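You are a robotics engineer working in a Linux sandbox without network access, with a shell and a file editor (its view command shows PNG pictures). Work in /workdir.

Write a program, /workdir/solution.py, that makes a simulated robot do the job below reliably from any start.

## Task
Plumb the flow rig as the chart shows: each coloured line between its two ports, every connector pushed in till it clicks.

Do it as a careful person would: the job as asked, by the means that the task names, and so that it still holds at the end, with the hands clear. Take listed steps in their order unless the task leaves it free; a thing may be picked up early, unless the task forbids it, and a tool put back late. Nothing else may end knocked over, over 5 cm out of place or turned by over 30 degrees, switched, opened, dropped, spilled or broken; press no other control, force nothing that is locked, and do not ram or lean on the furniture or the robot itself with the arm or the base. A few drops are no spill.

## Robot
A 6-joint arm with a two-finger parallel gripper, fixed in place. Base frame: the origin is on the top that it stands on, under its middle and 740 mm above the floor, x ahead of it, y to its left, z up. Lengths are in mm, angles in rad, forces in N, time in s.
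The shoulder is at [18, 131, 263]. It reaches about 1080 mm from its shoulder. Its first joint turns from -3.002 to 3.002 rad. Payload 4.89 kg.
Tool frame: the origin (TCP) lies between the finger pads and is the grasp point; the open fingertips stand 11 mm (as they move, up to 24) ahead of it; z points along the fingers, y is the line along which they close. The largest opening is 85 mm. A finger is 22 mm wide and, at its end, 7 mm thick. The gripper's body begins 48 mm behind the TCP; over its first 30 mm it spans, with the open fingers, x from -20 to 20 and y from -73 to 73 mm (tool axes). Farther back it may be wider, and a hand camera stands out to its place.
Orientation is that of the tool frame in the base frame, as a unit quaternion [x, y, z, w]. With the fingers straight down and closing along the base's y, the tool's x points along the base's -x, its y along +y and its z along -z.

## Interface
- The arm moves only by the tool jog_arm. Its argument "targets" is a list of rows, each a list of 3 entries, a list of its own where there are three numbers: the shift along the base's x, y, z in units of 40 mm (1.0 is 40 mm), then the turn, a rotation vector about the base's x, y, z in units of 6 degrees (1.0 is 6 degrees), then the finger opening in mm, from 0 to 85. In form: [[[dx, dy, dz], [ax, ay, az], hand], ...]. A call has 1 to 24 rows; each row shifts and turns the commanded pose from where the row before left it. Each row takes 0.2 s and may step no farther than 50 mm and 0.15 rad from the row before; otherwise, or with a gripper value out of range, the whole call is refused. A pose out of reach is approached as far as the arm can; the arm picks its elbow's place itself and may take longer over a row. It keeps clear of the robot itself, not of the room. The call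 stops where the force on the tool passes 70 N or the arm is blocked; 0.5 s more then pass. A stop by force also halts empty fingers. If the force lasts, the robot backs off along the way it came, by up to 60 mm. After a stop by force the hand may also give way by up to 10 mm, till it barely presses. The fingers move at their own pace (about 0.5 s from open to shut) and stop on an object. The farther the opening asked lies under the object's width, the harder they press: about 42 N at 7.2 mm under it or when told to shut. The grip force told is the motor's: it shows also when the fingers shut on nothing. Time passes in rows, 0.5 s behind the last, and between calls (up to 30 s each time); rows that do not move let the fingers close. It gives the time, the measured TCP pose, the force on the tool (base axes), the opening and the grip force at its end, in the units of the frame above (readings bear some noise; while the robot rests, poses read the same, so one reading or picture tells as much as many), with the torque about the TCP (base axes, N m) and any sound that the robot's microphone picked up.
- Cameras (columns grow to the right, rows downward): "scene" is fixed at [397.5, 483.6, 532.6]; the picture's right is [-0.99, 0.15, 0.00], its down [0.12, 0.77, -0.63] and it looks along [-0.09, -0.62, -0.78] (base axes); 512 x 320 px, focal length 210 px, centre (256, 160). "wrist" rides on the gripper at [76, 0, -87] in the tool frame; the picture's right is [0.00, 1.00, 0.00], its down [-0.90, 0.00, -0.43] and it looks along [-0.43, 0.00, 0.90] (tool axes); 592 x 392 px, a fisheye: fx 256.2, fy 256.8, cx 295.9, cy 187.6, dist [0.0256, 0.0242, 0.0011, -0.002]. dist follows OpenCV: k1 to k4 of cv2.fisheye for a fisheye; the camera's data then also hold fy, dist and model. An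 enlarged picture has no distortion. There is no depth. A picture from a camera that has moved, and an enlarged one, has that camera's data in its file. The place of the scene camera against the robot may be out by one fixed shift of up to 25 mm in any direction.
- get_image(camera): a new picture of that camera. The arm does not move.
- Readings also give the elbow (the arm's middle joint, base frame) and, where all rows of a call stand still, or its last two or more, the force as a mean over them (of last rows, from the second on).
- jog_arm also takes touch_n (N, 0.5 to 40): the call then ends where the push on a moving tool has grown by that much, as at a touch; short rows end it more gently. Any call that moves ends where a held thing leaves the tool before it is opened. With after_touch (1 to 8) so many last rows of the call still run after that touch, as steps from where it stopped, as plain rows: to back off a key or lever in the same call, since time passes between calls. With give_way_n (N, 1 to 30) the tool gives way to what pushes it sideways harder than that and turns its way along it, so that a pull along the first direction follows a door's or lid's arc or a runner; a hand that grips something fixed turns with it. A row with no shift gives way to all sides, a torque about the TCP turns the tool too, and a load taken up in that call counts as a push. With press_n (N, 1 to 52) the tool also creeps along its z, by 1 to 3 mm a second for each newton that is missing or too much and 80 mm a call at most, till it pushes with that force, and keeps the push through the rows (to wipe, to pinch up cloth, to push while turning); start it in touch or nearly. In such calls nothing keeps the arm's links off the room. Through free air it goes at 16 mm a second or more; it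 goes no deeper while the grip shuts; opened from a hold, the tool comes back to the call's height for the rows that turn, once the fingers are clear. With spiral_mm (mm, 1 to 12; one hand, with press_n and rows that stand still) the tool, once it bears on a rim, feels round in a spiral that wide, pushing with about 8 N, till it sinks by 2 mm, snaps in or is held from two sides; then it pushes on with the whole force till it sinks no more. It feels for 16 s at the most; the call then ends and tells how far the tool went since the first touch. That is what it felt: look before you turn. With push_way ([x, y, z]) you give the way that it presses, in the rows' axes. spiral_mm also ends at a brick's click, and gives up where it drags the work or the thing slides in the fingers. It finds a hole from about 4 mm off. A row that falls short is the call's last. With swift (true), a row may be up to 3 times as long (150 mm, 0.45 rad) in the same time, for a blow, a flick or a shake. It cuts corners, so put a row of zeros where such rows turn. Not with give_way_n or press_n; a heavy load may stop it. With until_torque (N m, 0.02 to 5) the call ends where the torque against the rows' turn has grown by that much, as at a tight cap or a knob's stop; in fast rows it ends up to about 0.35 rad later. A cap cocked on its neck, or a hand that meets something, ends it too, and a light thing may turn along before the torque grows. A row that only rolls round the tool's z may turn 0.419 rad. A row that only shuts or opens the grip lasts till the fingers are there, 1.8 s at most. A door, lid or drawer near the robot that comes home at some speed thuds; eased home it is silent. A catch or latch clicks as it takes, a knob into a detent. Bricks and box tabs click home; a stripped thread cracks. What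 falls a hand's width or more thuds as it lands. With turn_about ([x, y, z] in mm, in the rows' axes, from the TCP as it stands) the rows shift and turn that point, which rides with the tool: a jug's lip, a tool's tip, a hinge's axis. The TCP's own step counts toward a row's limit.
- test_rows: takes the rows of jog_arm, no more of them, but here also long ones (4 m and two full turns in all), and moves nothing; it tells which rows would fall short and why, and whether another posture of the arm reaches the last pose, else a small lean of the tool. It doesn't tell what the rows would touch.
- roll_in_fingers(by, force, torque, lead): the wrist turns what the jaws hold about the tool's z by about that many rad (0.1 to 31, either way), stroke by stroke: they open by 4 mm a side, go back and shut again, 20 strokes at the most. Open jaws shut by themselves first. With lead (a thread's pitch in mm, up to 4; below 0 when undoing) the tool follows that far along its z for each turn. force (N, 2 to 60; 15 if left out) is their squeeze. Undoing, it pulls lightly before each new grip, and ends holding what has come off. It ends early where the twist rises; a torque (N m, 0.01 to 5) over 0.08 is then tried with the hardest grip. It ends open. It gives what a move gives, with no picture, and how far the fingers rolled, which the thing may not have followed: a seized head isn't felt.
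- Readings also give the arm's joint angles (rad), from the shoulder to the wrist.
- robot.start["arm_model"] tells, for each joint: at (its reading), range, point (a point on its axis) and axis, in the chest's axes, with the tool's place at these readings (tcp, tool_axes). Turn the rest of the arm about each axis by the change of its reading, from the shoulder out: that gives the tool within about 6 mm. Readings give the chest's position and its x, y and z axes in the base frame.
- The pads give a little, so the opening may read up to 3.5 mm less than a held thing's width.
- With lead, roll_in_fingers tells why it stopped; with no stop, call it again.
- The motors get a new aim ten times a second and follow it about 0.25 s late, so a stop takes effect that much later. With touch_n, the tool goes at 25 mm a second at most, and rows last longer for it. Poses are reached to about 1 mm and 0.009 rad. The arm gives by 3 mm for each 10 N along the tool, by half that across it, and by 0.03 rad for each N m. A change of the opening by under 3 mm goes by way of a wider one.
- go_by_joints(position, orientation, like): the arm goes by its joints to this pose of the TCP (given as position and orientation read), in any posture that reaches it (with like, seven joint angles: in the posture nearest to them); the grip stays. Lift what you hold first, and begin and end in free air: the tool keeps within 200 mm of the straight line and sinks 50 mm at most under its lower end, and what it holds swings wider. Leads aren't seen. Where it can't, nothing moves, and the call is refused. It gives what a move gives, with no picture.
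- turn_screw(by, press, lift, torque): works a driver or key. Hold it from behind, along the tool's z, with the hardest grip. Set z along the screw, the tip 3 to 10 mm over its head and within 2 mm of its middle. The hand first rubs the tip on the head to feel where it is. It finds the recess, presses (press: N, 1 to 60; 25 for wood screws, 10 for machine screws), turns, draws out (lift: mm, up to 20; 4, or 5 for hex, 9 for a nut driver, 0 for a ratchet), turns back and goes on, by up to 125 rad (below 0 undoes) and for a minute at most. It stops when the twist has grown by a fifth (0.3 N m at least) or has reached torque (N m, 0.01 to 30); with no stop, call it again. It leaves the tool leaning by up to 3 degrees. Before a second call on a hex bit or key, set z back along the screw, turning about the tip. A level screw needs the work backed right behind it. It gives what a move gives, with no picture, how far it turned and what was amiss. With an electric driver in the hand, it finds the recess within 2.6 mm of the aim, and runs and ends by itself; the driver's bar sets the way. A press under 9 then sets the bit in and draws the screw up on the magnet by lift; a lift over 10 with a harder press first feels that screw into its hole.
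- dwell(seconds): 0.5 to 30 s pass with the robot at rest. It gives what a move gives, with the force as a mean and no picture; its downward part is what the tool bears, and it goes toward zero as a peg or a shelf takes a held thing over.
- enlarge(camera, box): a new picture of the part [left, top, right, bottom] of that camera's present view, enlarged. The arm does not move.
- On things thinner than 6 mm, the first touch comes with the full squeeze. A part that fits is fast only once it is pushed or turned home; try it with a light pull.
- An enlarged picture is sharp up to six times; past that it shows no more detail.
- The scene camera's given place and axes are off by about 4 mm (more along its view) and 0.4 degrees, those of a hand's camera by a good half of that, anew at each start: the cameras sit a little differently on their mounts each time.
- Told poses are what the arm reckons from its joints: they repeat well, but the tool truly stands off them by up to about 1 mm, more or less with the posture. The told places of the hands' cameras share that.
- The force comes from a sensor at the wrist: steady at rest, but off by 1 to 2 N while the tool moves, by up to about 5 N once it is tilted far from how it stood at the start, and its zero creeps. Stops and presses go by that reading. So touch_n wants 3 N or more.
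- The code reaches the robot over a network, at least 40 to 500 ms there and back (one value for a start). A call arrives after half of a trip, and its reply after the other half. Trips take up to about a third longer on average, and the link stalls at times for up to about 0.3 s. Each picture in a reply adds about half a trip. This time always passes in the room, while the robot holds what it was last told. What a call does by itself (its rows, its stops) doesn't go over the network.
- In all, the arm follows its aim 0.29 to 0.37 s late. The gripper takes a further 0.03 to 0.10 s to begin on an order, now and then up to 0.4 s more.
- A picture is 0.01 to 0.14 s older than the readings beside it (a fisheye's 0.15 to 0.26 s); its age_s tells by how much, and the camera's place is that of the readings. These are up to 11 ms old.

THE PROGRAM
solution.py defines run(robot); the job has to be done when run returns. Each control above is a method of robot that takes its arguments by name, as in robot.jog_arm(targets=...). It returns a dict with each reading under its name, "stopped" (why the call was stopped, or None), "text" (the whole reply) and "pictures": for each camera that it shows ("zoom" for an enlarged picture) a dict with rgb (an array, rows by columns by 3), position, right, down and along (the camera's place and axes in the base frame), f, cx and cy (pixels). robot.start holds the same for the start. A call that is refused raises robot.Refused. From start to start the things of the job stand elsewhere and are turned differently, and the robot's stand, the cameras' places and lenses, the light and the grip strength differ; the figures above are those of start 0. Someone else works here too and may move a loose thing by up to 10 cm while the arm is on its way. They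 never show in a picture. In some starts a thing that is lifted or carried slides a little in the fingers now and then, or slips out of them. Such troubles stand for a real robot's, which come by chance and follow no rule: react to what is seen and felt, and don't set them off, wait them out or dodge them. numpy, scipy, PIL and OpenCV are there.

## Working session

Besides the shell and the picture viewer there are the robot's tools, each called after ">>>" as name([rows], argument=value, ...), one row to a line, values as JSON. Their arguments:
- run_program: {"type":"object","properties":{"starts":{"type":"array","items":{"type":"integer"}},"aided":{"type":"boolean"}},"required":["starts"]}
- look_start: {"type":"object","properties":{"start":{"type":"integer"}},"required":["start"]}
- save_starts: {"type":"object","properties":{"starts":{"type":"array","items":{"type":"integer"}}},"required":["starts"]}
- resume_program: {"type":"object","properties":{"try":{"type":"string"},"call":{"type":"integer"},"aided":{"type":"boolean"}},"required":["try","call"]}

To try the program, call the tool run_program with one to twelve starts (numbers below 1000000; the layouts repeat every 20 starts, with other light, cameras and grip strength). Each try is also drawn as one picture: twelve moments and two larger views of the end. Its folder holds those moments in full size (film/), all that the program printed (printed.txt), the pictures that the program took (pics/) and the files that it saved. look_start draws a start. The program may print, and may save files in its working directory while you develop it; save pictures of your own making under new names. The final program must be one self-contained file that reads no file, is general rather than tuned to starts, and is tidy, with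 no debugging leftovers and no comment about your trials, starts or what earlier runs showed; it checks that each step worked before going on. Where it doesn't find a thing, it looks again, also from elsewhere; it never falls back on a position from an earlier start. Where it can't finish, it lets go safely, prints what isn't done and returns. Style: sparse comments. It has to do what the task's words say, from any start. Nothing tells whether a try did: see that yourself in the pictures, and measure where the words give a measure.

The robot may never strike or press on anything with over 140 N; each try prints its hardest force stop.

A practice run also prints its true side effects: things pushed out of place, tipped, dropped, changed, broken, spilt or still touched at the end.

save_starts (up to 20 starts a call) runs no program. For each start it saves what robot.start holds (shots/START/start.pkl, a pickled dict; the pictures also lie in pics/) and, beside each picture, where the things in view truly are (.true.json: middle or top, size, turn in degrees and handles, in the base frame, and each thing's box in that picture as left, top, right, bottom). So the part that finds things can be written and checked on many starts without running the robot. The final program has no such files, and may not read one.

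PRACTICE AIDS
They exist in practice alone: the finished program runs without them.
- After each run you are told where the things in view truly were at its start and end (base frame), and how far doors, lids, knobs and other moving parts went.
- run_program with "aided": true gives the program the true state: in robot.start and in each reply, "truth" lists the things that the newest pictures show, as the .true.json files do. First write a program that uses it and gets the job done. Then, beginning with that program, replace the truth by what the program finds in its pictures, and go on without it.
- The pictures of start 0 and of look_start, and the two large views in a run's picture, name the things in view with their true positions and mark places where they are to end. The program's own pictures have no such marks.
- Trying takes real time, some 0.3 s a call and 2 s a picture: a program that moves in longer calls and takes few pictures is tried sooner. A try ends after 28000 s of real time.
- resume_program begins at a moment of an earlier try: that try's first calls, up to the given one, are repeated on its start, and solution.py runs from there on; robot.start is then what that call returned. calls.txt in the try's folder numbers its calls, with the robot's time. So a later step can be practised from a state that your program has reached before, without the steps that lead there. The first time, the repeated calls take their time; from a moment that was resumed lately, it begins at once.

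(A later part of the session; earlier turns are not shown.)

View /workdir/dev/a.png

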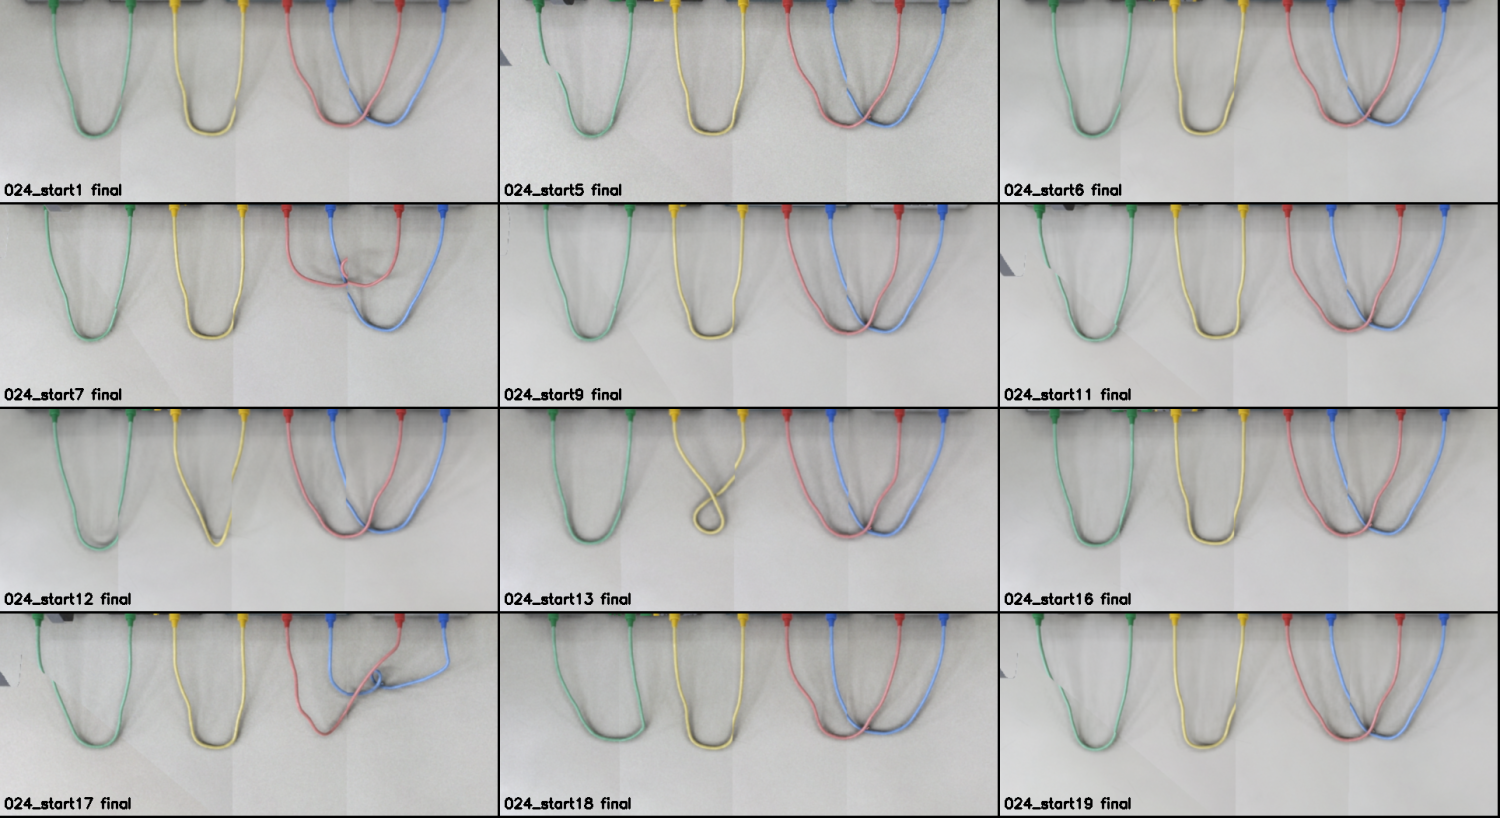

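```bash
cd /workdir && wc -l src/*.py && cat dev/mk.sh && cat src/a_geo.py
```

```text
  378 src/a_geo.py
  227 src/b_see.py
   79 src/c_rig.py
  333 src/d_hand.py
  288 src/e_job.py
 1305 total
#!/bin/bash
cd /workdir; cat src/*.py > dev/lib.py; cat src/*.py $@ > solution.py; python3 -c "import ast;ast.parse(open('solution.py').read())"
"""Plumbs the flow rig: reads the chart, then clicks each connector into its port."""
from itertools import islice, product

import cv2
import numpy as np
from scipy.ndimage import map_coordinates
from scipy.spatial.transform import Rotation

EX, EY, EZ = np.eye(3)
STILL = np.zeros(3)

# The hand, in the tool frame.
CAMERA_AT = np.array([75.6, 0.0, -87.4])
CAMERA_AXES = np.array([[0, 1, 0], [-0.9026, 0, -0.4305], [-0.4305, 0, 0.9026]]).T
TIP_OPEN = 11.0
STIFFNESS = 3.5  # N per mm that the arm gives

# A connector, measured along its axis from the front of its coloured body.
BODY_R, BODY_LEN, BOOT_LEN, NOSE_LEN = 6.0, 24.0, 8.0, 9.0
END_LEN, TUBE_R, TUBE_LEN = BODY_LEN + BOOT_LEN, 2.0, 330.0
STRIDE = 4.0
HOLE_R, RING_RADII = 2.6, (8.25, 9.2)
HUES = {"red": 0.0, "blue": 127.0, "green": 208.0, "yellow": 277.0}


class Trouble(Exception):
    """A step did not work."""


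def unit(v):
    v = np.asarray(v, float)
    return v / (np.linalg.norm(v, axis=-1, keepdims=True) + 1e-12)


def turn(rotvec):
    return Rotation.from_rotvec(rotvec).as_matrix()


def rotvec(matrix):
    return Rotation.from_matrix(matrix).as_rotvec()


def wrap(angle):
    return (angle + np.pi) % (2 * np.pi) - np.pi


def axes_along(direction):
    """Axes whose x is the direction and whose y is level."""
    x = unit(direction)
    y = unit(np.cross(EZ, x))
    return np.column_stack([x, y, np.cross(x, y)])


def hand_axes(forward, tilt=0.0, roll=0.0):
    """Fingers down, the camera behind them, the fingertips leaning forward by tilt."""
    return axes_along(forward) @ turn(EX * roll) @ turn(EY * (np.pi - tilt))


def heading(axes):
    return np.arctan2(axes[1, 1], axes[0, 1])


class View:
    """A picture and the camera that took it."""

    def __init__(self, picture, frame, mount):
        self.rgb = picture["rgb"].astype(np.float32)
        self.f, self.centre = picture["f"], np.array([picture["cx"], picture["cy"]])
        told = np.column_stack([picture[k] for k in ("right", "down", "along")])
        axes = turn(rotvec(frame[1].T @ told @ CAMERA_AXES.T))
        at = (np.asarray(picture["position"]) - frame[0]) @ frame[1] - axes @ CAMERA_AT
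        self.tool = at, axes
        self.eye, self.axes = at + axes @ mount[0], axes @ mount[1]
        grey = self.rgb.mean(2)
        self.white = np.median(self.rgb[grey >= np.median(grey)], axis=0)

    def project(self, points):
        d = (points - self.eye) @ self.axes
        return self.centre + self.f * d[..., :2] / np.maximum(d[..., 2:], 1e-3)

    def ray(self, pixels):
        d = (np.asarray(pixels, float) - self.centre) / self.f
        return unit(np.concatenate([d, np.ones_like(d[..., :1])], -1) @ self.axes.T)

    def scale(self, point):
        return self.f / ((point - self.eye) @ self.axes[:, 2])

    def shows(self, pixels, margin=1):
        high, wide = self.rgb.shape[:2]
        x, y = pixels[..., 0], pixels[..., 1]
        return (x > margin) & (y > margin) & (x < wide - 1 - margin) & (y < high - 1 - margin)

    def resample(self, points):
        """White-balanced colours at a grid of points, and where the picture has them."""
        pixels = self.project(points).astype(np.float32)
        return cv2.remap(self.rgb / self.white.astype(np.float32), pixels, None, cv2.INTER_LINEAR), self.shows(pixels)

    def darkness(self):
        return 1 - (self.rgb / self.white).mean(2)

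    def colourfulness(self, colour):
        r, g, b = np.moveaxis(self.rgb / self.white, 2, 0)
        return {"red": r - (g + b) / 2, "green": g - 0.7 * r - 0.3 * b,
                "blue": b - 0.7 * r - 0.3 * g, "yellow": (r + g) / 2 - b}[colour]


def tints(balanced):
    """For each line colour, how strongly each pixel has it: 0.3 on a tube, 0.8 or more on a connector."""
    log = np.log(balanced + 0.03)
    a, b = log[..., 0] - log[..., 1], log[..., 2] - log[..., 1]
    strength = np.hypot(a, b) * (balanced.max(-1) > 0.2)
    hue = np.arctan2(b, a)
    return {c: strength * (abs(wrap(hue - np.float32(np.radians(h)))) < 0.42) for c, h in HUES.items()}


def edge_offsets(signal, pixels, normals, reach):
    """How far along each normal the signal falls most steeply, and how steeply."""
    steps = np.arange(-reach - 0.5, reach + 0.6, 0.5)
    spots = pixels[:, None] + normals[:, None] * steps[:, None]
    fall = -np.diff(map_coordinates(signal, [spots[..., 1], spots[..., 0]], order=1, mode="nearest"), axis=1) * 2
    steps = (steps[1:] + steps[:-1]) / 2
    best = (fall * (1 - 0.5 * (steps / (reach + 1)) ** 2)).argmax(1)
    peak = fall[np.arange(len(best)), best]
    mass = np.clip(fall - 0.5 * peak[:, None], 0, None) * (abs(steps - steps[best, None]) < 3)
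    return (mass * steps).sum(1) / (mass.sum(1) + 1e-9), peak


def best_shift(signal, pixels, normals, reach):
    """The shift of a whole outline that lays it on the most edges."""
    down, right = np.gradient(cv2.GaussianBlur(signal, (0, 0), max(1.0, reach / 30)))
    steps = np.linspace(-reach, reach, 61)
    shifts = np.stack(np.meshgrid(steps, steps), -1).reshape(-1, 2)
    spots = np.clip(np.round(pixels[:, None] + shifts).astype(int), 0, np.array(signal.shape[::-1]) - 1)
    fall = -right[spots[..., 1], spots[..., 0]] * normals[:, :1] - down[spots[..., 1], spots[..., 0]] * normals[:, 1:]
    return shifts[(np.sign(fall) * np.sqrt(abs(fall))).sum(0).argmax()]


def track(pose, spread, views, signals, outline, search, reaches):
    """Moves a rigid model till its outline lies on falling edges of the signals.

    Returns its pose and the share of the outline that fits. search and reaches are in mm;
    spread is how uncertain the given pose is, along and about its own axes.
    """
    signals = [cv2.GaussianBlur(s.astype(np.float32), (0, 0), 0.8) for s in signals]
    spread, x = np.asarray(spread, float), np.zeros(6)

    def place(x):
        return pose[0] + pose[1] @ (x * spread)[:3], pose[1] @ turn((x * spread)[3:])

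    def misfit(x):
        at, axes = place(x)
        return np.concatenate([np.sum((v.project(at + m @ axes.T) - p) * n, 1) for v, m, p, n in marks])

    for stage, reach in enumerate(reaches):
        at, axes = place(x)
        marks, peaks = [], []
        for view, signal in zip(views, signals):
            model, normals = outline(view, at, axes)
            pixels = view.project(at + model @ axes.T)
            keep = view.shows(pixels, 3)
            if keep.sum() < 6:
                continue
            model, normals, pixels = model[keep], normals[keep], pixels[keep]
            scale = view.scale(at + axes @ model.mean(0))
            if stage == 0 and search:
                pixels = pixels + best_shift(signal, pixels, normals, search * scale)
            offsets, peak = edge_offsets(signal, pixels, normals, max(2.0, reach * scale))
            marks.append((view, model, pixels + normals * offsets[:, None], normals))
            peaks.append(peak)
        if not marks:
            return pose, 0.0
        peaks = np.concatenate(peaks)
        clear = np.clip(peaks / max(np.percentile(peaks, 70), 0.02), 0, 1) ** 2
        for give in ((30, 8, 2, 1) if stage < len(reaches) - 2 else (2, 1, 0.6)):
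            miss = misfit(x)
            slope = np.column_stack([(misfit(x + 1e-3 * e) - miss) / 1e-3 for e in np.eye(6)])
            weight = clear / (1 + (miss / give) ** 2)
            x = x - np.linalg.solve(slope.T @ (slope * weight[:, None]) + np.eye(6), slope.T @ (miss * weight) + x)
    return place(x), float(np.mean((abs(misfit(x)) < 1.2) & (clear > 0.03)))


def image_normals(view, points, tangents, outward):
    pixels = view.project(points)
    along = view.project(points + 0.1 * tangents) - pixels
    normals = unit(along[:, ::-1] * [-1, 1])
    return normals * np.sign(np.sum(normals * (view.project(points + 0.1 * outward) - pixels), 1))[:, None]


def finger_outline(view, at, axes):
    """Edges of the open fingers against the bench, from the camera's place on the hand."""
    edges = [((11, 44.3, TIP_OPEN - 2.8), (11, 48, TIP_OPEN - 2.8), EZ, 6),
             ((7, 42.65, TIP_OPEN), (-5, 42.65, TIP_OPEN), -EY, 10),
             ((-11, 42.9, TIP_OPEN - 6), (-11, 42.9, TIP_OPEN - 18), -EY, 12)]
    side = np.array([1, np.sign(view.rgb.shape[1] / 2 - view.centre[0]), 1])
    model = np.vstack([np.linspace(a, b, n) for a, b, _, n in edges]) * side - CAMERA_AT
    tangents = np.vstack([np.tile(unit(np.subtract(b, a)), (n, 1)) for a, b, _, n in edges]) * side
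    outward = np.vstack([np.tile(o, (n, 1)) for _, _, o, n in edges]) * side
    return model, image_normals(view, at + model @ axes.T, tangents @ axes.T, outward @ axes.T)


def port_outline(view, at, axes):
    """A port's hole and the top of its ring, as seen between the shut fingers; its face is the xz plane."""
    angles = np.concatenate([np.linspace(0, 2 * np.pi, 30, endpoint=False), *[np.linspace(1.15, np.pi - 1.15, 10)] * 2])
    radial = np.column_stack([np.cos(angles), 0 * angles, np.sin(angles)])
    model = radial * np.repeat([HOLE_R, *RING_RADII], [30, 10, 10])[:, None]
    outward = radial * np.repeat([1, -1, 1], [30, 10, 10])[:, None] @ axes.T
    return model, image_normals(view, at + model @ axes.T, np.cross(outward, axes[:, 1]), outward)


def circle(along, radius, angles):
    return np.column_stack([np.full(len(angles), along), radius * np.cos(angles), radius * np.sin(angles)])


def connector_outline(view, at, axes):
    """The silhouette of a connector's body, and the edge between its boot and its tube."""
    angles = np.arange(0, 2 * np.pi, 0.1)
    rims = np.vstack([circle(0, BODY_R, angles), circle(1 - BODY_LEN, BODY_R, angles),
                      circle(-BODY_LEN, BODY_R - 1, angles)])
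    pixels = view.project(at + rims @ axes.T)
    hull = cv2.convexHull(pixels.astype(np.float32), returnPoints=False)[:, 0]
    hull = np.append(hull, hull[0])
    run = np.append(0, np.cumsum(np.linalg.norm(np.diff(pixels[hull], axis=0), axis=1)))
    stops = np.linspace(0, run[-1], 80, endpoint=False)
    model = np.column_stack([np.interp(stops, run, rims[hull, k]) for k in range(3)])
    points = view.project(at + model @ axes.T)
    normals = unit((np.roll(points, 1, 0) - np.roll(points, -1, 0))[:, ::-1] * [-1, 1])
    normals *= np.sign(np.sum(normals * (points - points.mean(0)), 1))[:, None]
    eye = (view.eye - at) @ axes
    across = unit(np.cross(EX, eye))
    keep = (model[:, 0] > -BODY_LEN / 2) | (abs(model @ across) > 4.4)
    boot = circle(-END_LEN, TUBE_R + 0.1, np.arctan2(eye[2], eye[1]) + np.linspace(-0.7, 0.7, 9))
    back = unit(view.project(at - 40 * axes[:, 0]) - view.project(at))
    return np.vstack([model[keep], boot]), np.vstack([normals[keep], np.tile(back, (len(boot), 1))])


def held_outline(view, at, axes):
    """The part of a connector's outline that the pads leave free."""
    model, normals = connector_outline(view, at, axes)
    keep = (abs(model[:, 1]) < 4.7) & ((model[:, 0] > -1) | (model[:, 0] < -BODY_LEN - 1))
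    return model[keep], normals[keep]


class Arm:
    """Moves and looks in a frame of our choosing."""

    def __init__(self, robot):
        self.robot, self.reading, self.model = robot, robot.start, robot.start["arm_model"]
        self.chest = np.array(robot.start["chest position"]), np.array(robot.start["chest axes"]).T
        self.lens = robot.start["pictures"]["wrist"]
        self.frame = np.zeros(3), np.eye(3)
        self.mount = CAMERA_AT, CAMERA_AXES
        self.grip, self.heard = 85.0, ""

    @property
    def at(self):
        return (np.array(self.reading["position"]) - self.frame[0]) @ self.frame[1]

    @property
    def axes(self):
        return self.frame[1].T @ Rotation.from_quat(self.reading["orientation"]).as_matrix()

    @property
    def force(self):
        return np.array(self.reading.get("mean force", self.reading["contact_force"])) @ self.frame[1]

    @property
    def gap(self):
        return self.reading["finger_gap"]

    def reframe(self, at, axes):
        self.frame = self.frame[0] + self.frame[1] @ at, self.frame[1] @ axes

    def joints_for(self, at, axes):
        """Joint angles for a pose in the arm's present posture, or None if it has none."""
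        chest_at, chest_axes = self.chest
        goal = (self.frame[0] + self.frame[1] @ at - chest_at) @ chest_axes
        goal_axes = chest_axes.T @ self.frame[1] @ axes
        m = self.model
        q = np.array(m["at"])
        shoulder, tcp = np.array(m["point"][0]), np.array(m["tcp"])
        swing = wrap(np.arctan2(*(goal - shoulder)[1::-1]) - np.arctan2(*(tcp - shoulder)[1::-1]))
        q[0] += swing
        q[-1] += wrap(swing - heading(goal_axes) + heading(np.array(m["tool_axes"]).T))
        for _ in range(40):
            spin, shift, pivots, hinges = np.eye(3), np.zeros(3), [], []
            for point, axis, change in zip(np.array(m["point"]), np.array(m["axis"]), q - m["at"]):
                pivots.append(spin @ point + shift)
                hinges.append(spin @ axis)
                spin = spin @ turn(axis * change)
                shift = pivots[-1] - spin @ point
            tip = spin @ tcp + shift
            miss = np.append((goal - tip) / 300, rotvec(goal_axes @ (spin @ np.array(m["tool_axes"]).T).T))
            if np.linalg.norm(miss) < 1e-3:
                q[-1] = wrap(q[-1])
                return q
            slope = np.vstack([np.cross(hinges, tip - np.array(pivots)).T / 300, np.transpose(hinges)])
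            step = slope.T @ np.linalg.solve(slope @ slope.T + 1e-4 * np.eye(6), miss)
            q += step / max(1.0, abs(step).max() / 0.3)
        return None

    def reaches(self, at, axes, elbow=(0.2, 2.74)):
        """Whether a pose keeps the joints off their ends, and the elbow off the mast behind the base."""
        q = self.joints_for(np.asarray(at, float), axes)
        if q is None:
            return False
        low, high = np.array(self.model["range"]).T
        inside = np.all((low == high) | ((q > low + 0.05) & (q < high - 0.05)))
        return inside and elbow[0] < q[3] < elbow[1] and q[1] > -0.24

    def jog(self, steps, **options):
        """Runs (shift, turn) steps; returns the reason if they were stopped."""
        rows = [[list(self.frame[1] @ shift / 40), list(np.degrees(self.frame[1] @ spin) / 6), self.grip]
                for shift, spin in steps]
        calls = int(np.ceil(len(rows) / 24))
        for k in range(calls):
            part = rows[k * len(rows) // calls:(k + 1) * len(rows) // calls]
            self.reading = self.robot.jog_arm(targets=part, **options)
            self.heard += str(self.reading.get("heard", "")) + " "
            if self.reading["stopped"]:
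                break
        return self.reading["stopped"]

    def nudge(self, shift, rows=1, rest=2, **options):
        return self.jog([(shift / rows, STILL)] * rows + [(STILL, STILL)] * rest, **options)

        self.grip = float(opening)
        self.nudge(STILL)

    def move(self, *stops, axes=None, pace=45.0, grip=None, exact=True, **options):
        """Goes through places, or (place, axes) pairs, turning the way that the wrist allows."""
        self.grip = self.grip if grip is None else float(grip)
        at, now, wrist = self.at, self.axes, self.reading["joint angles"][-1]
        steps = []
        for stop in stops:
            goal, goal_axes = stop if isinstance(stop, tuple) else (stop, now if axes is None else axes)
            goal = np.asarray(goal, float)
            yaw = wrap(heading(goal_axes) - heading(now))
            joints = self.joints_for(goal, goal_axes)
            if joints is not None:
                yaw += 2 * np.pi * np.round((wrist - joints[-1] - yaw) / (2 * np.pi))
                wrist = joints[-1]
            lean = rotvec(turn(-yaw * EZ) @ goal_axes @ now.T)
            count = int(np.ceil(max(np.linalg.norm(goal - at) / pace, np.hypot(yaw, np.linalg.norm(lean)) / 0.13, 1)))
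            spins = [turn(EZ * yaw * s) @ turn(lean * s) for s in np.linspace(0, 1, count + 1)]
            steps += [((goal - at) / count, rotvec(b @ a.T)) for a, b in zip(spins, spins[1:])]
            at, now = goal, goal_axes
        stopped = self.jog(steps + [(STILL, STILL)] * 2, **options)
        if stopped or exact and np.linalg.norm(self.at - at) > 12:
            raise Trouble(stopped or "the arm fell short of its goal")

    def tile(self, box):
        picture = self.robot.enlarge(camera="wrist", box=[int(round(b)) for b in box])["pictures"]["zoom"]
        return View(picture, self.frame, self.mount)

    def look_at(self, point, radius):
        """An enlarged picture of a ball round the point."""
        d = ((point - self.at) @ self.axes - self.mount[0]) @ self.mount[1]
        angle = np.arctan2(np.hypot(d[0], d[1]), d[2])
        bent = angle * (1 + sum(k * angle ** (2 * i + 2) for i, k in enumerate(self.lens["dist"])))
        middle = np.array([self.lens["cx"], self.lens["cy"]]) + self.lens["f"] * bent * unit(d[:2])
        half = np.clip(self.lens["f"] * radius / np.linalg.norm(d), 48, 190)
        middle = np.clip(middle, half, np.array(self.lens["rgb"].shape[1::-1]) - half)
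        return self.tile([*(middle - half), *(middle + half)])

    def calibrate(self):
        """Finds from the open fingers how the camera sits on its mount."""
        self.mount = CAMERA_AT, CAMERA_AXES
        views = [self.look_at(self.at + self.axes @ [0, side * 45, 0], 24) for side in (-1, 1)]
        at, axes = views[0].tool
        (seen_at, seen_axes), fit = track((at + axes @ CAMERA_AT, axes), [3, 3, 3, 0.004, 0.004, 0.004], views,
                                          [v.darkness() for v in views], finger_outline, 7, (0.7, 0.5, 0.3, 0.3))
        back = seen_axes.T @ axes
        shift = seen_axes.T @ (at + axes @ CAMERA_AT - seen_at)
        if fit < 0.8 or np.linalg.norm(shift) > 12:
            return False
        self.mount = CAMERA_AT + shift, back @ CAMERA_AXES
        return True
```

```bash
cd /workdir && cat src/b_see.py
```

```text
class Connector:
    """at is the middle of its body's front; the nose points along the x of axes."""

    def __init__(self, colour, at, axes, score=1.0):
        self.colour, self.at, self.axes, self.score = colour, at, axes, score

    @property
    def nose(self):
        return self.axes[:, 0]

    @property
    def middle(self):
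        return self.at - self.nose * BODY_LEN / 2

    @property
    def tip(self):
        return self.at + self.nose * NOSE_LEN

    def carried(self, at, axes):
        """From the tool's frame to the frame that the tool stands in."""
        return Connector(self.colour, at + axes @ self.at, axes @ self.axes, self.score)

    def relative(self, at, axes):
        return Connector(self.colour, (self.at - at) @ axes, axes.T @ self.axes, self.score)

    def matches(self, other, within):
        return self.colour == other.colour and np.linalg.norm(self.middle - other.middle) < within

    def refined(self, views, spread, search, outline=connector_outline):
        (at, axes), fit = track((self.at, self.axes), spread, views, [v.colourfulness(self.colour) for v in views],
                                outline, search, (2.5, 1.5, 1.0, 0.5, 0.35))
        return Connector(self.colour, at, axes, fit)


def disc(diameter):
    size = int(round(diameter)) | 1
    return cv2.getStructuringElement(cv2.MORPH_ELLIPSE, (size, size))


def curl(line):
    """From 1 for a line that curls toward +x when its first connector points at the rig, to -1 for the other way."""
    steps = np.diff(line, axis=0)
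    return -np.clip(wrap(np.diff(np.arctan2(steps[:, 1], steps[:, 0]))).sum() / 2, -1, 1)


class BenchMap:
    """What the views show at a height over the bench, at a pixel a millimetre."""

    def __init__(self, views, low, high, height=5.0):
        self.views, self.low = views, np.array(low, float)
        xs, ys = np.arange(low[0], high[0]), np.arange(low[1], high[1])
        strips = [tints(self.strip(xs, part, height)) for part in np.array_split(ys, len(xs) * len(ys) // 200000 + 1)]
        self.tints = {c: np.vstack([s.pop(c) for s in strips]) for c in HUES}
        self.lines = {c: (t > 0.2).astype(np.uint8) for c, t in self.tints.items()}
        self.others = {c: sum(m for o, m in self.lines.items() if o != c) for c in HUES}
        self.bodies = cv2.morphologyEx((sum(self.tints.values()) > 0.5).astype(np.uint8), cv2.MORPH_OPEN, disc(7))

    def strip(self, xs, ys, height):
        """Each spot's colour from the view that shows it in most detail, unless the dark hand hides it there."""
        x, y = np.meshgrid(xs, ys)
        points = np.dstack([x, y, np.full(x.shape, height)])
        image, sharpest = np.ones(points.shape, np.float32), np.zeros(x.shape)
        for view in self.views:
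            colours, shown = view.resample(points)
            detail = shown * view.f * view.eye[2] ** 2 / np.sum((points - view.eye) ** 2, axis=2)
            detail *= np.where(cv2.erode((colours.max(2) > 0.3).astype(np.uint8), disc(3)), 1, 0.01)
            better = detail > sharpest
            image[better], sharpest[better] = colours[better], detail[better]
        return cv2.GaussianBlur(image, (0, 0), 0.6)

    def sample(self, layer, points):
        cells = points[..., :2] - self.low
        return map_coordinates(layer, [cells[..., 1], cells[..., 0]], np.float32, order=1)

    def covered(self, layer, at, way, along, across):
        """How many mm2 of a layer lie in two strips, one on either side of a line through at."""
        s, w = np.meshgrid(np.arange(*along), np.arange(*across) + 0.5)
        axes = axes_along(way * [1, 1, 0])
        return sum(self.sample(layer, at + np.dstack([s, side * w, 0 * s]) @ axes.T).sum() for side in (-1, 1))

    def clearance(self, colour, points):
        """How far each point is from the lines of other colours."""
        return self.sample(cv2.distanceTransform((self.others[colour] == 0).astype(np.uint8), cv2.DIST_L2, 5), points)

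    def lain_on(self, colour, points):
        return np.any(self.sample(self.others[colour], points) > 0.5)

    def follow(self, colour, at, way):
        """Points STRIDE apart along a tube, on under other lines."""
        own = cv2.GaussianBlur(np.clip(self.tints[colour] / 0.3, 0, 1).astype(np.float32), (0, 0), 1.2)
        tube = np.maximum(own, cv2.GaussianBlur(np.float32(0.5) * self.others[colour], (0, 0), 1.2))
        bends, angle, path = np.linspace(-0.5, 0.5, 21), np.arctan2(way[1], way[0]), [at * [1, 1, 0]]
        hidden = 0
        while len(path) * STRIDE < TUBE_LEN + 40 and hidden < 12:
            ways = np.column_stack([np.cos(angle + bends), np.sin(angle + bends), 0 * bends])
            ahead = self.sample(tube, path[-1] + ways[:, None] * np.array([3, 6, 9, 12])[:, None]).mean(1)
            k = (ahead - 0.2 * bends ** 2).argmax()
            if ahead[k] < 0.2:
                break
            angle += bends[k]
            path.append(path[-1] + STRIDE * ways[k])
            hidden = hidden + 1 if self.sample(own, path[-1][None])[0] < 0.2 else 0
        return np.array(path[:len(path) - hidden])

    def line_from(self, connector):
        """Points along a line from the front of one of its connectors."""
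        body = (connector.at - connector.nose * np.arange(0, END_LEN, STRIDE)[:, None]) * [1, 1, 0]
        return np.vstack([body, self.follow(connector.colour, connector.at - connector.nose * END_LEN, -connector.nose)])

    def stray_line(self, colour):
        """The longest stretch of a line whose connectors are hidden, from where it goes out of sight."""
        seeds = [np.append(s, 0) for s in np.argwhere(self.lines[colour])[::50, ::-1] + self.low if s[1] > 45]
        lines = (self.follow(colour, seed, way) for seed in seeds[:30] for way in (EX, EY, -EX, -EY))
        return max(lines, key=len, default=np.zeros((0, 3)))[::-1]

    def connectors(self, colour):
        """Connectors of a colour, the clearest first."""
        tint = self.tints[colour]
        solid = np.clip((tint - 0.45) / 0.25, 0, 1).astype(np.float32)
        pale = np.clip((tint - 0.12) / 0.1, 0, 1).astype(np.float32)
        crossed = np.float32(0.6) * self.others[colour]
        body = np.array([(s, w) for s in np.arange(-10, 11, 2.5) for w in (-4, 0, 4)])
        boot = np.array([(s, w) for s in (-15, -17, -19) for w in (-1, 1)])
        tube = np.array([(s, 0) for s in (-23, -26, -29)])
        around = np.array([(s, w) for s in (-9, -3, 3, 9) for w in (-9.5, 9.5)] + [(17, -4), (17, 0), (17, 4), (20, 0)]
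                          + [(-20, -6), (-20, 6), (-28, 0)])
        angles = np.arange(0, 2 * np.pi, np.pi / 18)
        spins = np.array([[np.cos(angles), np.sin(angles)], [-np.sin(angles), np.cos(angles)]]).transpose(2, 0, 1)
        shifts = np.stack(np.meshgrid(*[np.arange(-10, 11, 2.0)] * 2), -1).reshape(-1, 1, 1, 2)
        cores = cv2.morphologyEx((solid > 0.5).astype(np.uint8), cv2.MORPH_OPEN, disc(5))
        count, labels, stats, _ = cv2.connectedComponentsWithStats(cores)
        filled, found = np.maximum(solid, crossed), []
        for k in np.argsort(-stats[:, 4]):
            if k == 0 or not 45 < stats[k, 4] < 1300:
                continue
            left = np.argwhere(labels == k)[:, ::-1] + self.low
            for _ in range(2):
                seed = left[np.linalg.norm(left - left.mean(0), axis=1).argmin()]

                def mean(layer, shape):
                    return self.sample(layer, seed + shifts + shape @ spins).mean(-1)

                score = (0.55 * (mean(solid, body) + mean(filled, body)) / 2 + 0.3 * mean(filled, boot)
                         + 0.15 * mean(np.maximum(pale, crossed), tube) - 0.8 * mean(solid, around))
                i, j = np.unravel_index(score.argmax(), score.shape)
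                middle, nose = np.append(seed + shifts[i, 0, 0], BODY_R), np.append(spins[j, 0], 0)
                found.append(Connector(colour, middle + nose * BODY_LEN / 2, axes_along(nose), score[i, j]))
                left = left[np.any(abs((left - middle[:2]) @ spins[j].T + [4, 0]) > [20, 9], axis=1)]
                if len(left) < 90:
                    break
        kept = []
        for c in sorted(found, key=lambda c: -c.score):
            if c.score > 0.5 and all(np.linalg.norm(c.middle - k.middle) > 11 for k in kept):
                kept.append(c)
        return kept


def ring_guesses(view):
    """Where the rings with a hole in the middle are, by their size in the picture."""
    grey = view.rgb.mean(2)
    shade = grey / (cv2.morphologyEx(cv2.GaussianBlur(grey, (0, 0), 1), cv2.MORPH_CLOSE, np.ones((25, 25))) + 1)
    contours, tree = cv2.findContours((shade < 0.84).astype(np.uint8), cv2.RETR_TREE, cv2.CHAIN_APPROX_NONE)
    guesses = []
    for contour, (_, _, child, _) in zip(contours, tree[0] if contours else []):
        if len(contour) < 40 or child < 0 or tree[0][child][2] < 0 or len(contours[child]) < 30:
            continue
        middle, size, _ = cv2.fitEllipse(contour)
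        if abs(cv2.contourArea(contour) / (np.pi / 4 * size[0] * size[1]) - 1) > 0.06:
            continue
        if shade[int(round(middle[1])), int(round(middle[0]))] > 0.7:
            continue
        ray = view.ray(middle)
        rims = [cv2.convexHull(c)[:, 0] for c in (contour, contours[child])]
        widths = [np.arccos((view.ray(r) @ view.ray(r).T).min()) for r in rims]
        guesses.append(view.eye + ray * 2 * sum(RING_RADII) / sum(widths))
    return guesses


def ports_in(views):
    """The ports that at least two of the views show from different places."""
    sightings = []
    for view in views:
        for guess in ring_guesses(view):
            ray = unit(guess - view.eye)
            sightings.append((guess, view.eye, ray, np.eye(3) - np.outer(ray, ray)))
    pairs = []
    for i, a in enumerate(sightings):
        for b in sightings[:i]:
            if a[2] @ b[2] < 0.985 and np.linalg.norm(a[1] - b[1]) > 20:
                point = np.linalg.solve(a[3] + b[3], a[3] @ a[1] + b[3] @ b[1])
                slack = max(np.linalg.norm(point - s[0]) / np.linalg.norm(point - s[1]) for s in (a, b))
                if slack < 0.06 and np.linalg.norm(a[3] @ (point - a[1])) < 1.5:
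                    pairs.append(point)
    ports = []
    while pairs:
        near = np.linalg.norm(np.array(pairs) - pairs[0], axis=1) < 20
        ports.append(np.median(np.array(pairs)[near], axis=0))
        pairs = [p for p, n in zip(pairs, near) if not n]
    return np.array(ports).reshape(-1, 3)


def chart_dots(view, above):
    """The chart's port dots along the rig's x, as (place, colour); None unless they form a full row."""
    high, wide = view.rgb.shape[:2]
    rays = view.ray(np.dstack(np.meshgrid(np.arange(wide), np.arange(high))))
    over_rig = (rays[..., 1] < -0.2) & (view.eye[2] - rays[..., 2] * (view.eye[1] + 45) / rays[..., 1].clip(None, -0.2) > above)
    dots = []
    for colour, tint in tints(cv2.GaussianBlur(view.rgb, (0, 0), 0.7) / view.white).items():
        depth = cv2.distanceTransform(((tint > 0.5) & over_rig).astype(np.uint8), cv2.DIST_L2, 5)
        for _ in range(2):
            y, x = np.unravel_index(depth.argmax(), depth.shape)
            dots.append((x, y, depth[y, x], colour))
            cv2.circle(depth, (int(x), int(y)), int(3 * depth[y, x]) + 2, 0, -1)
    spots, sizes = np.array([d[:2] for d in dots], float), np.array([d[2] for d in dots])
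    off_row = abs((spots - spots.mean(0)) @ np.linalg.svd(spots - spots.mean(0))[2][1])
    if sizes.min() < max(2.5, 0.55 * sizes.max()) or off_row.max() > sizes.mean():
        return None
    rays = view.ray(spots)
    return sorted(zip(rays[:, 0] / -rays[:, 1], [d[3] for d in dots]))


def grouping(places):
    """Which gaps in a row of ports lie between modules."""
    gaps = np.diff(places)
    return list(gaps > 1.4 * gaps.min())
```

```bash
cd /workdir && cat src/c_rig.py
```

```text
SAFE_HEIGHT = 460.0
RIG_TOP = 175.0


def wide_look(arm):
    """Enlarged pictures of all that the camera sees past the fingers."""
    return [arm.tile([left, top, left + 150, top + 150]) for left in (14, 152, 290, 428) for top in (0, 138)]


def connectors_round(arm, spot):
    bench = BenchMap(wide_look(arm), spot[:2] - 760, spot[:2] + 760)
    return [c for colour in HUES for c in bench.connectors(colour)]


def find_lines(arm):
    """Looks round from high up for the loose lines; the frame is put on them, its y toward their tails."""
    start = arm.at * [1, 1, 0]
    arm.move(start + EZ * max(arm.at[2], SAFE_HEIGHT), grip=85, exact=False)
    earlier, sure = [], []
    for swing in (0, 0.5, -0.5):
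        out = turn(EZ * swing) @ unit(start)
        spot = (480 * out if swing else start) + EZ * SAFE_HEIGHT
        for yaw in (0, 0.8, -0.8, -1.6, 1.6):
            arm.move(spot, axes=hand_axes(turn(EZ * yaw) @ out), exact=False)
            seen = connectors_round(arm, spot)
            # Only what lies on the bench keeps its place on the map from one view to the next.
            sure += [c for c in seen if any(c.matches(e, 14) for e in earlier) and not any(c.matches(s, 14) for s in sure)]
            earlier += seen
            groups = [[b for b in sure if np.linalg.norm(a.at - b.at) < 450 and a.nose @ b.nose > 0.3] for a in sure]
            group = max(groups, key=len, default=[])
            if len(group) >= 5:
                ahead = unit(sum(c.nose for c in group))
                arm.reframe(np.mean([c.at for c in group], 0) * [1, 1, 0], axes_along(np.cross(EZ, ahead)))
                return
    raise Trouble("the lines were not found")


def calibrate_camera(arm):
    arm.move([0, 90, SAFE_HEIGHT], axes=hand_axes(-EY), exact=False)
    for place in ([0, 90, 200], [-70, 60, 170], [60, 130, 170]):
        arm.move(place, axes=hand_axes(-EY), grip=85, exact=False)
        if arm.calibrate():
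            return
    raise Trouble("the fingers were not seen clearly")


def find_ports(arm):
    """Returns the ports in their order; the frame is put at the foot of the first, its y out of their faces."""
    views = []
    for x, y, z in ((-110, 30, 180), (90, 30, 180), (-10, 0, 200), (-220, 20, 170), (170, 10, 190), (0, 100, 220)):
        axes = hand_axes(-EY, 0.7)
        if not arm.reaches([x, y, z], axes):
            continue
        arm.move([x, y, z], axes=axes, exact=False)
        views += [arm.tile([left, 50, left + 170, 220]) for left in (70, 164, 258, 352)]
        ports = ports_in(views)
        if len(ports) < 2 * len(HUES):
            continue
        along = np.linalg.svd(ports[:, :2] - ports[:, :2].mean(0))[2][0]
        axes = axes_along(np.append(along * np.sign(along[0]), 0))
        local = ports @ axes
        if len(ports) == 2 * len(HUES) and abs(local - np.median(local, 0))[:, 1:].max() < 4:
            origin = np.array([local[:, 0].min(), np.median(local[:, 1]), 0])
            arm.reframe(axes @ origin, axes)
            return [np.array([x, 0, np.median(local[:, 2])]) for x in np.sort(local[:, 0]) - origin[0]]
    raise Trouble("the row of ports was not found")


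def read_chart(arm, ports):
    """The line colour of each port."""
    middle = (ports[0][0] + ports[-1][0]) / 2
    for x, y, z in ((0, 70, 400), (-70, 40, 380), (70, 110, 420), (-20, 160, 400)):
        arm.move([middle + x, y, z], axes=hand_axes(-EY, 0.85), exact=False)
        dots = chart_dots(arm.tile([140, 20, 452, 260]), RIG_TOP)
        if dots and grouping([d[0] for d in dots]) == grouping([p[0] for p in ports]):
            return [d[1] for d in dots]
    raise Trouble("the chart could not be read")
```

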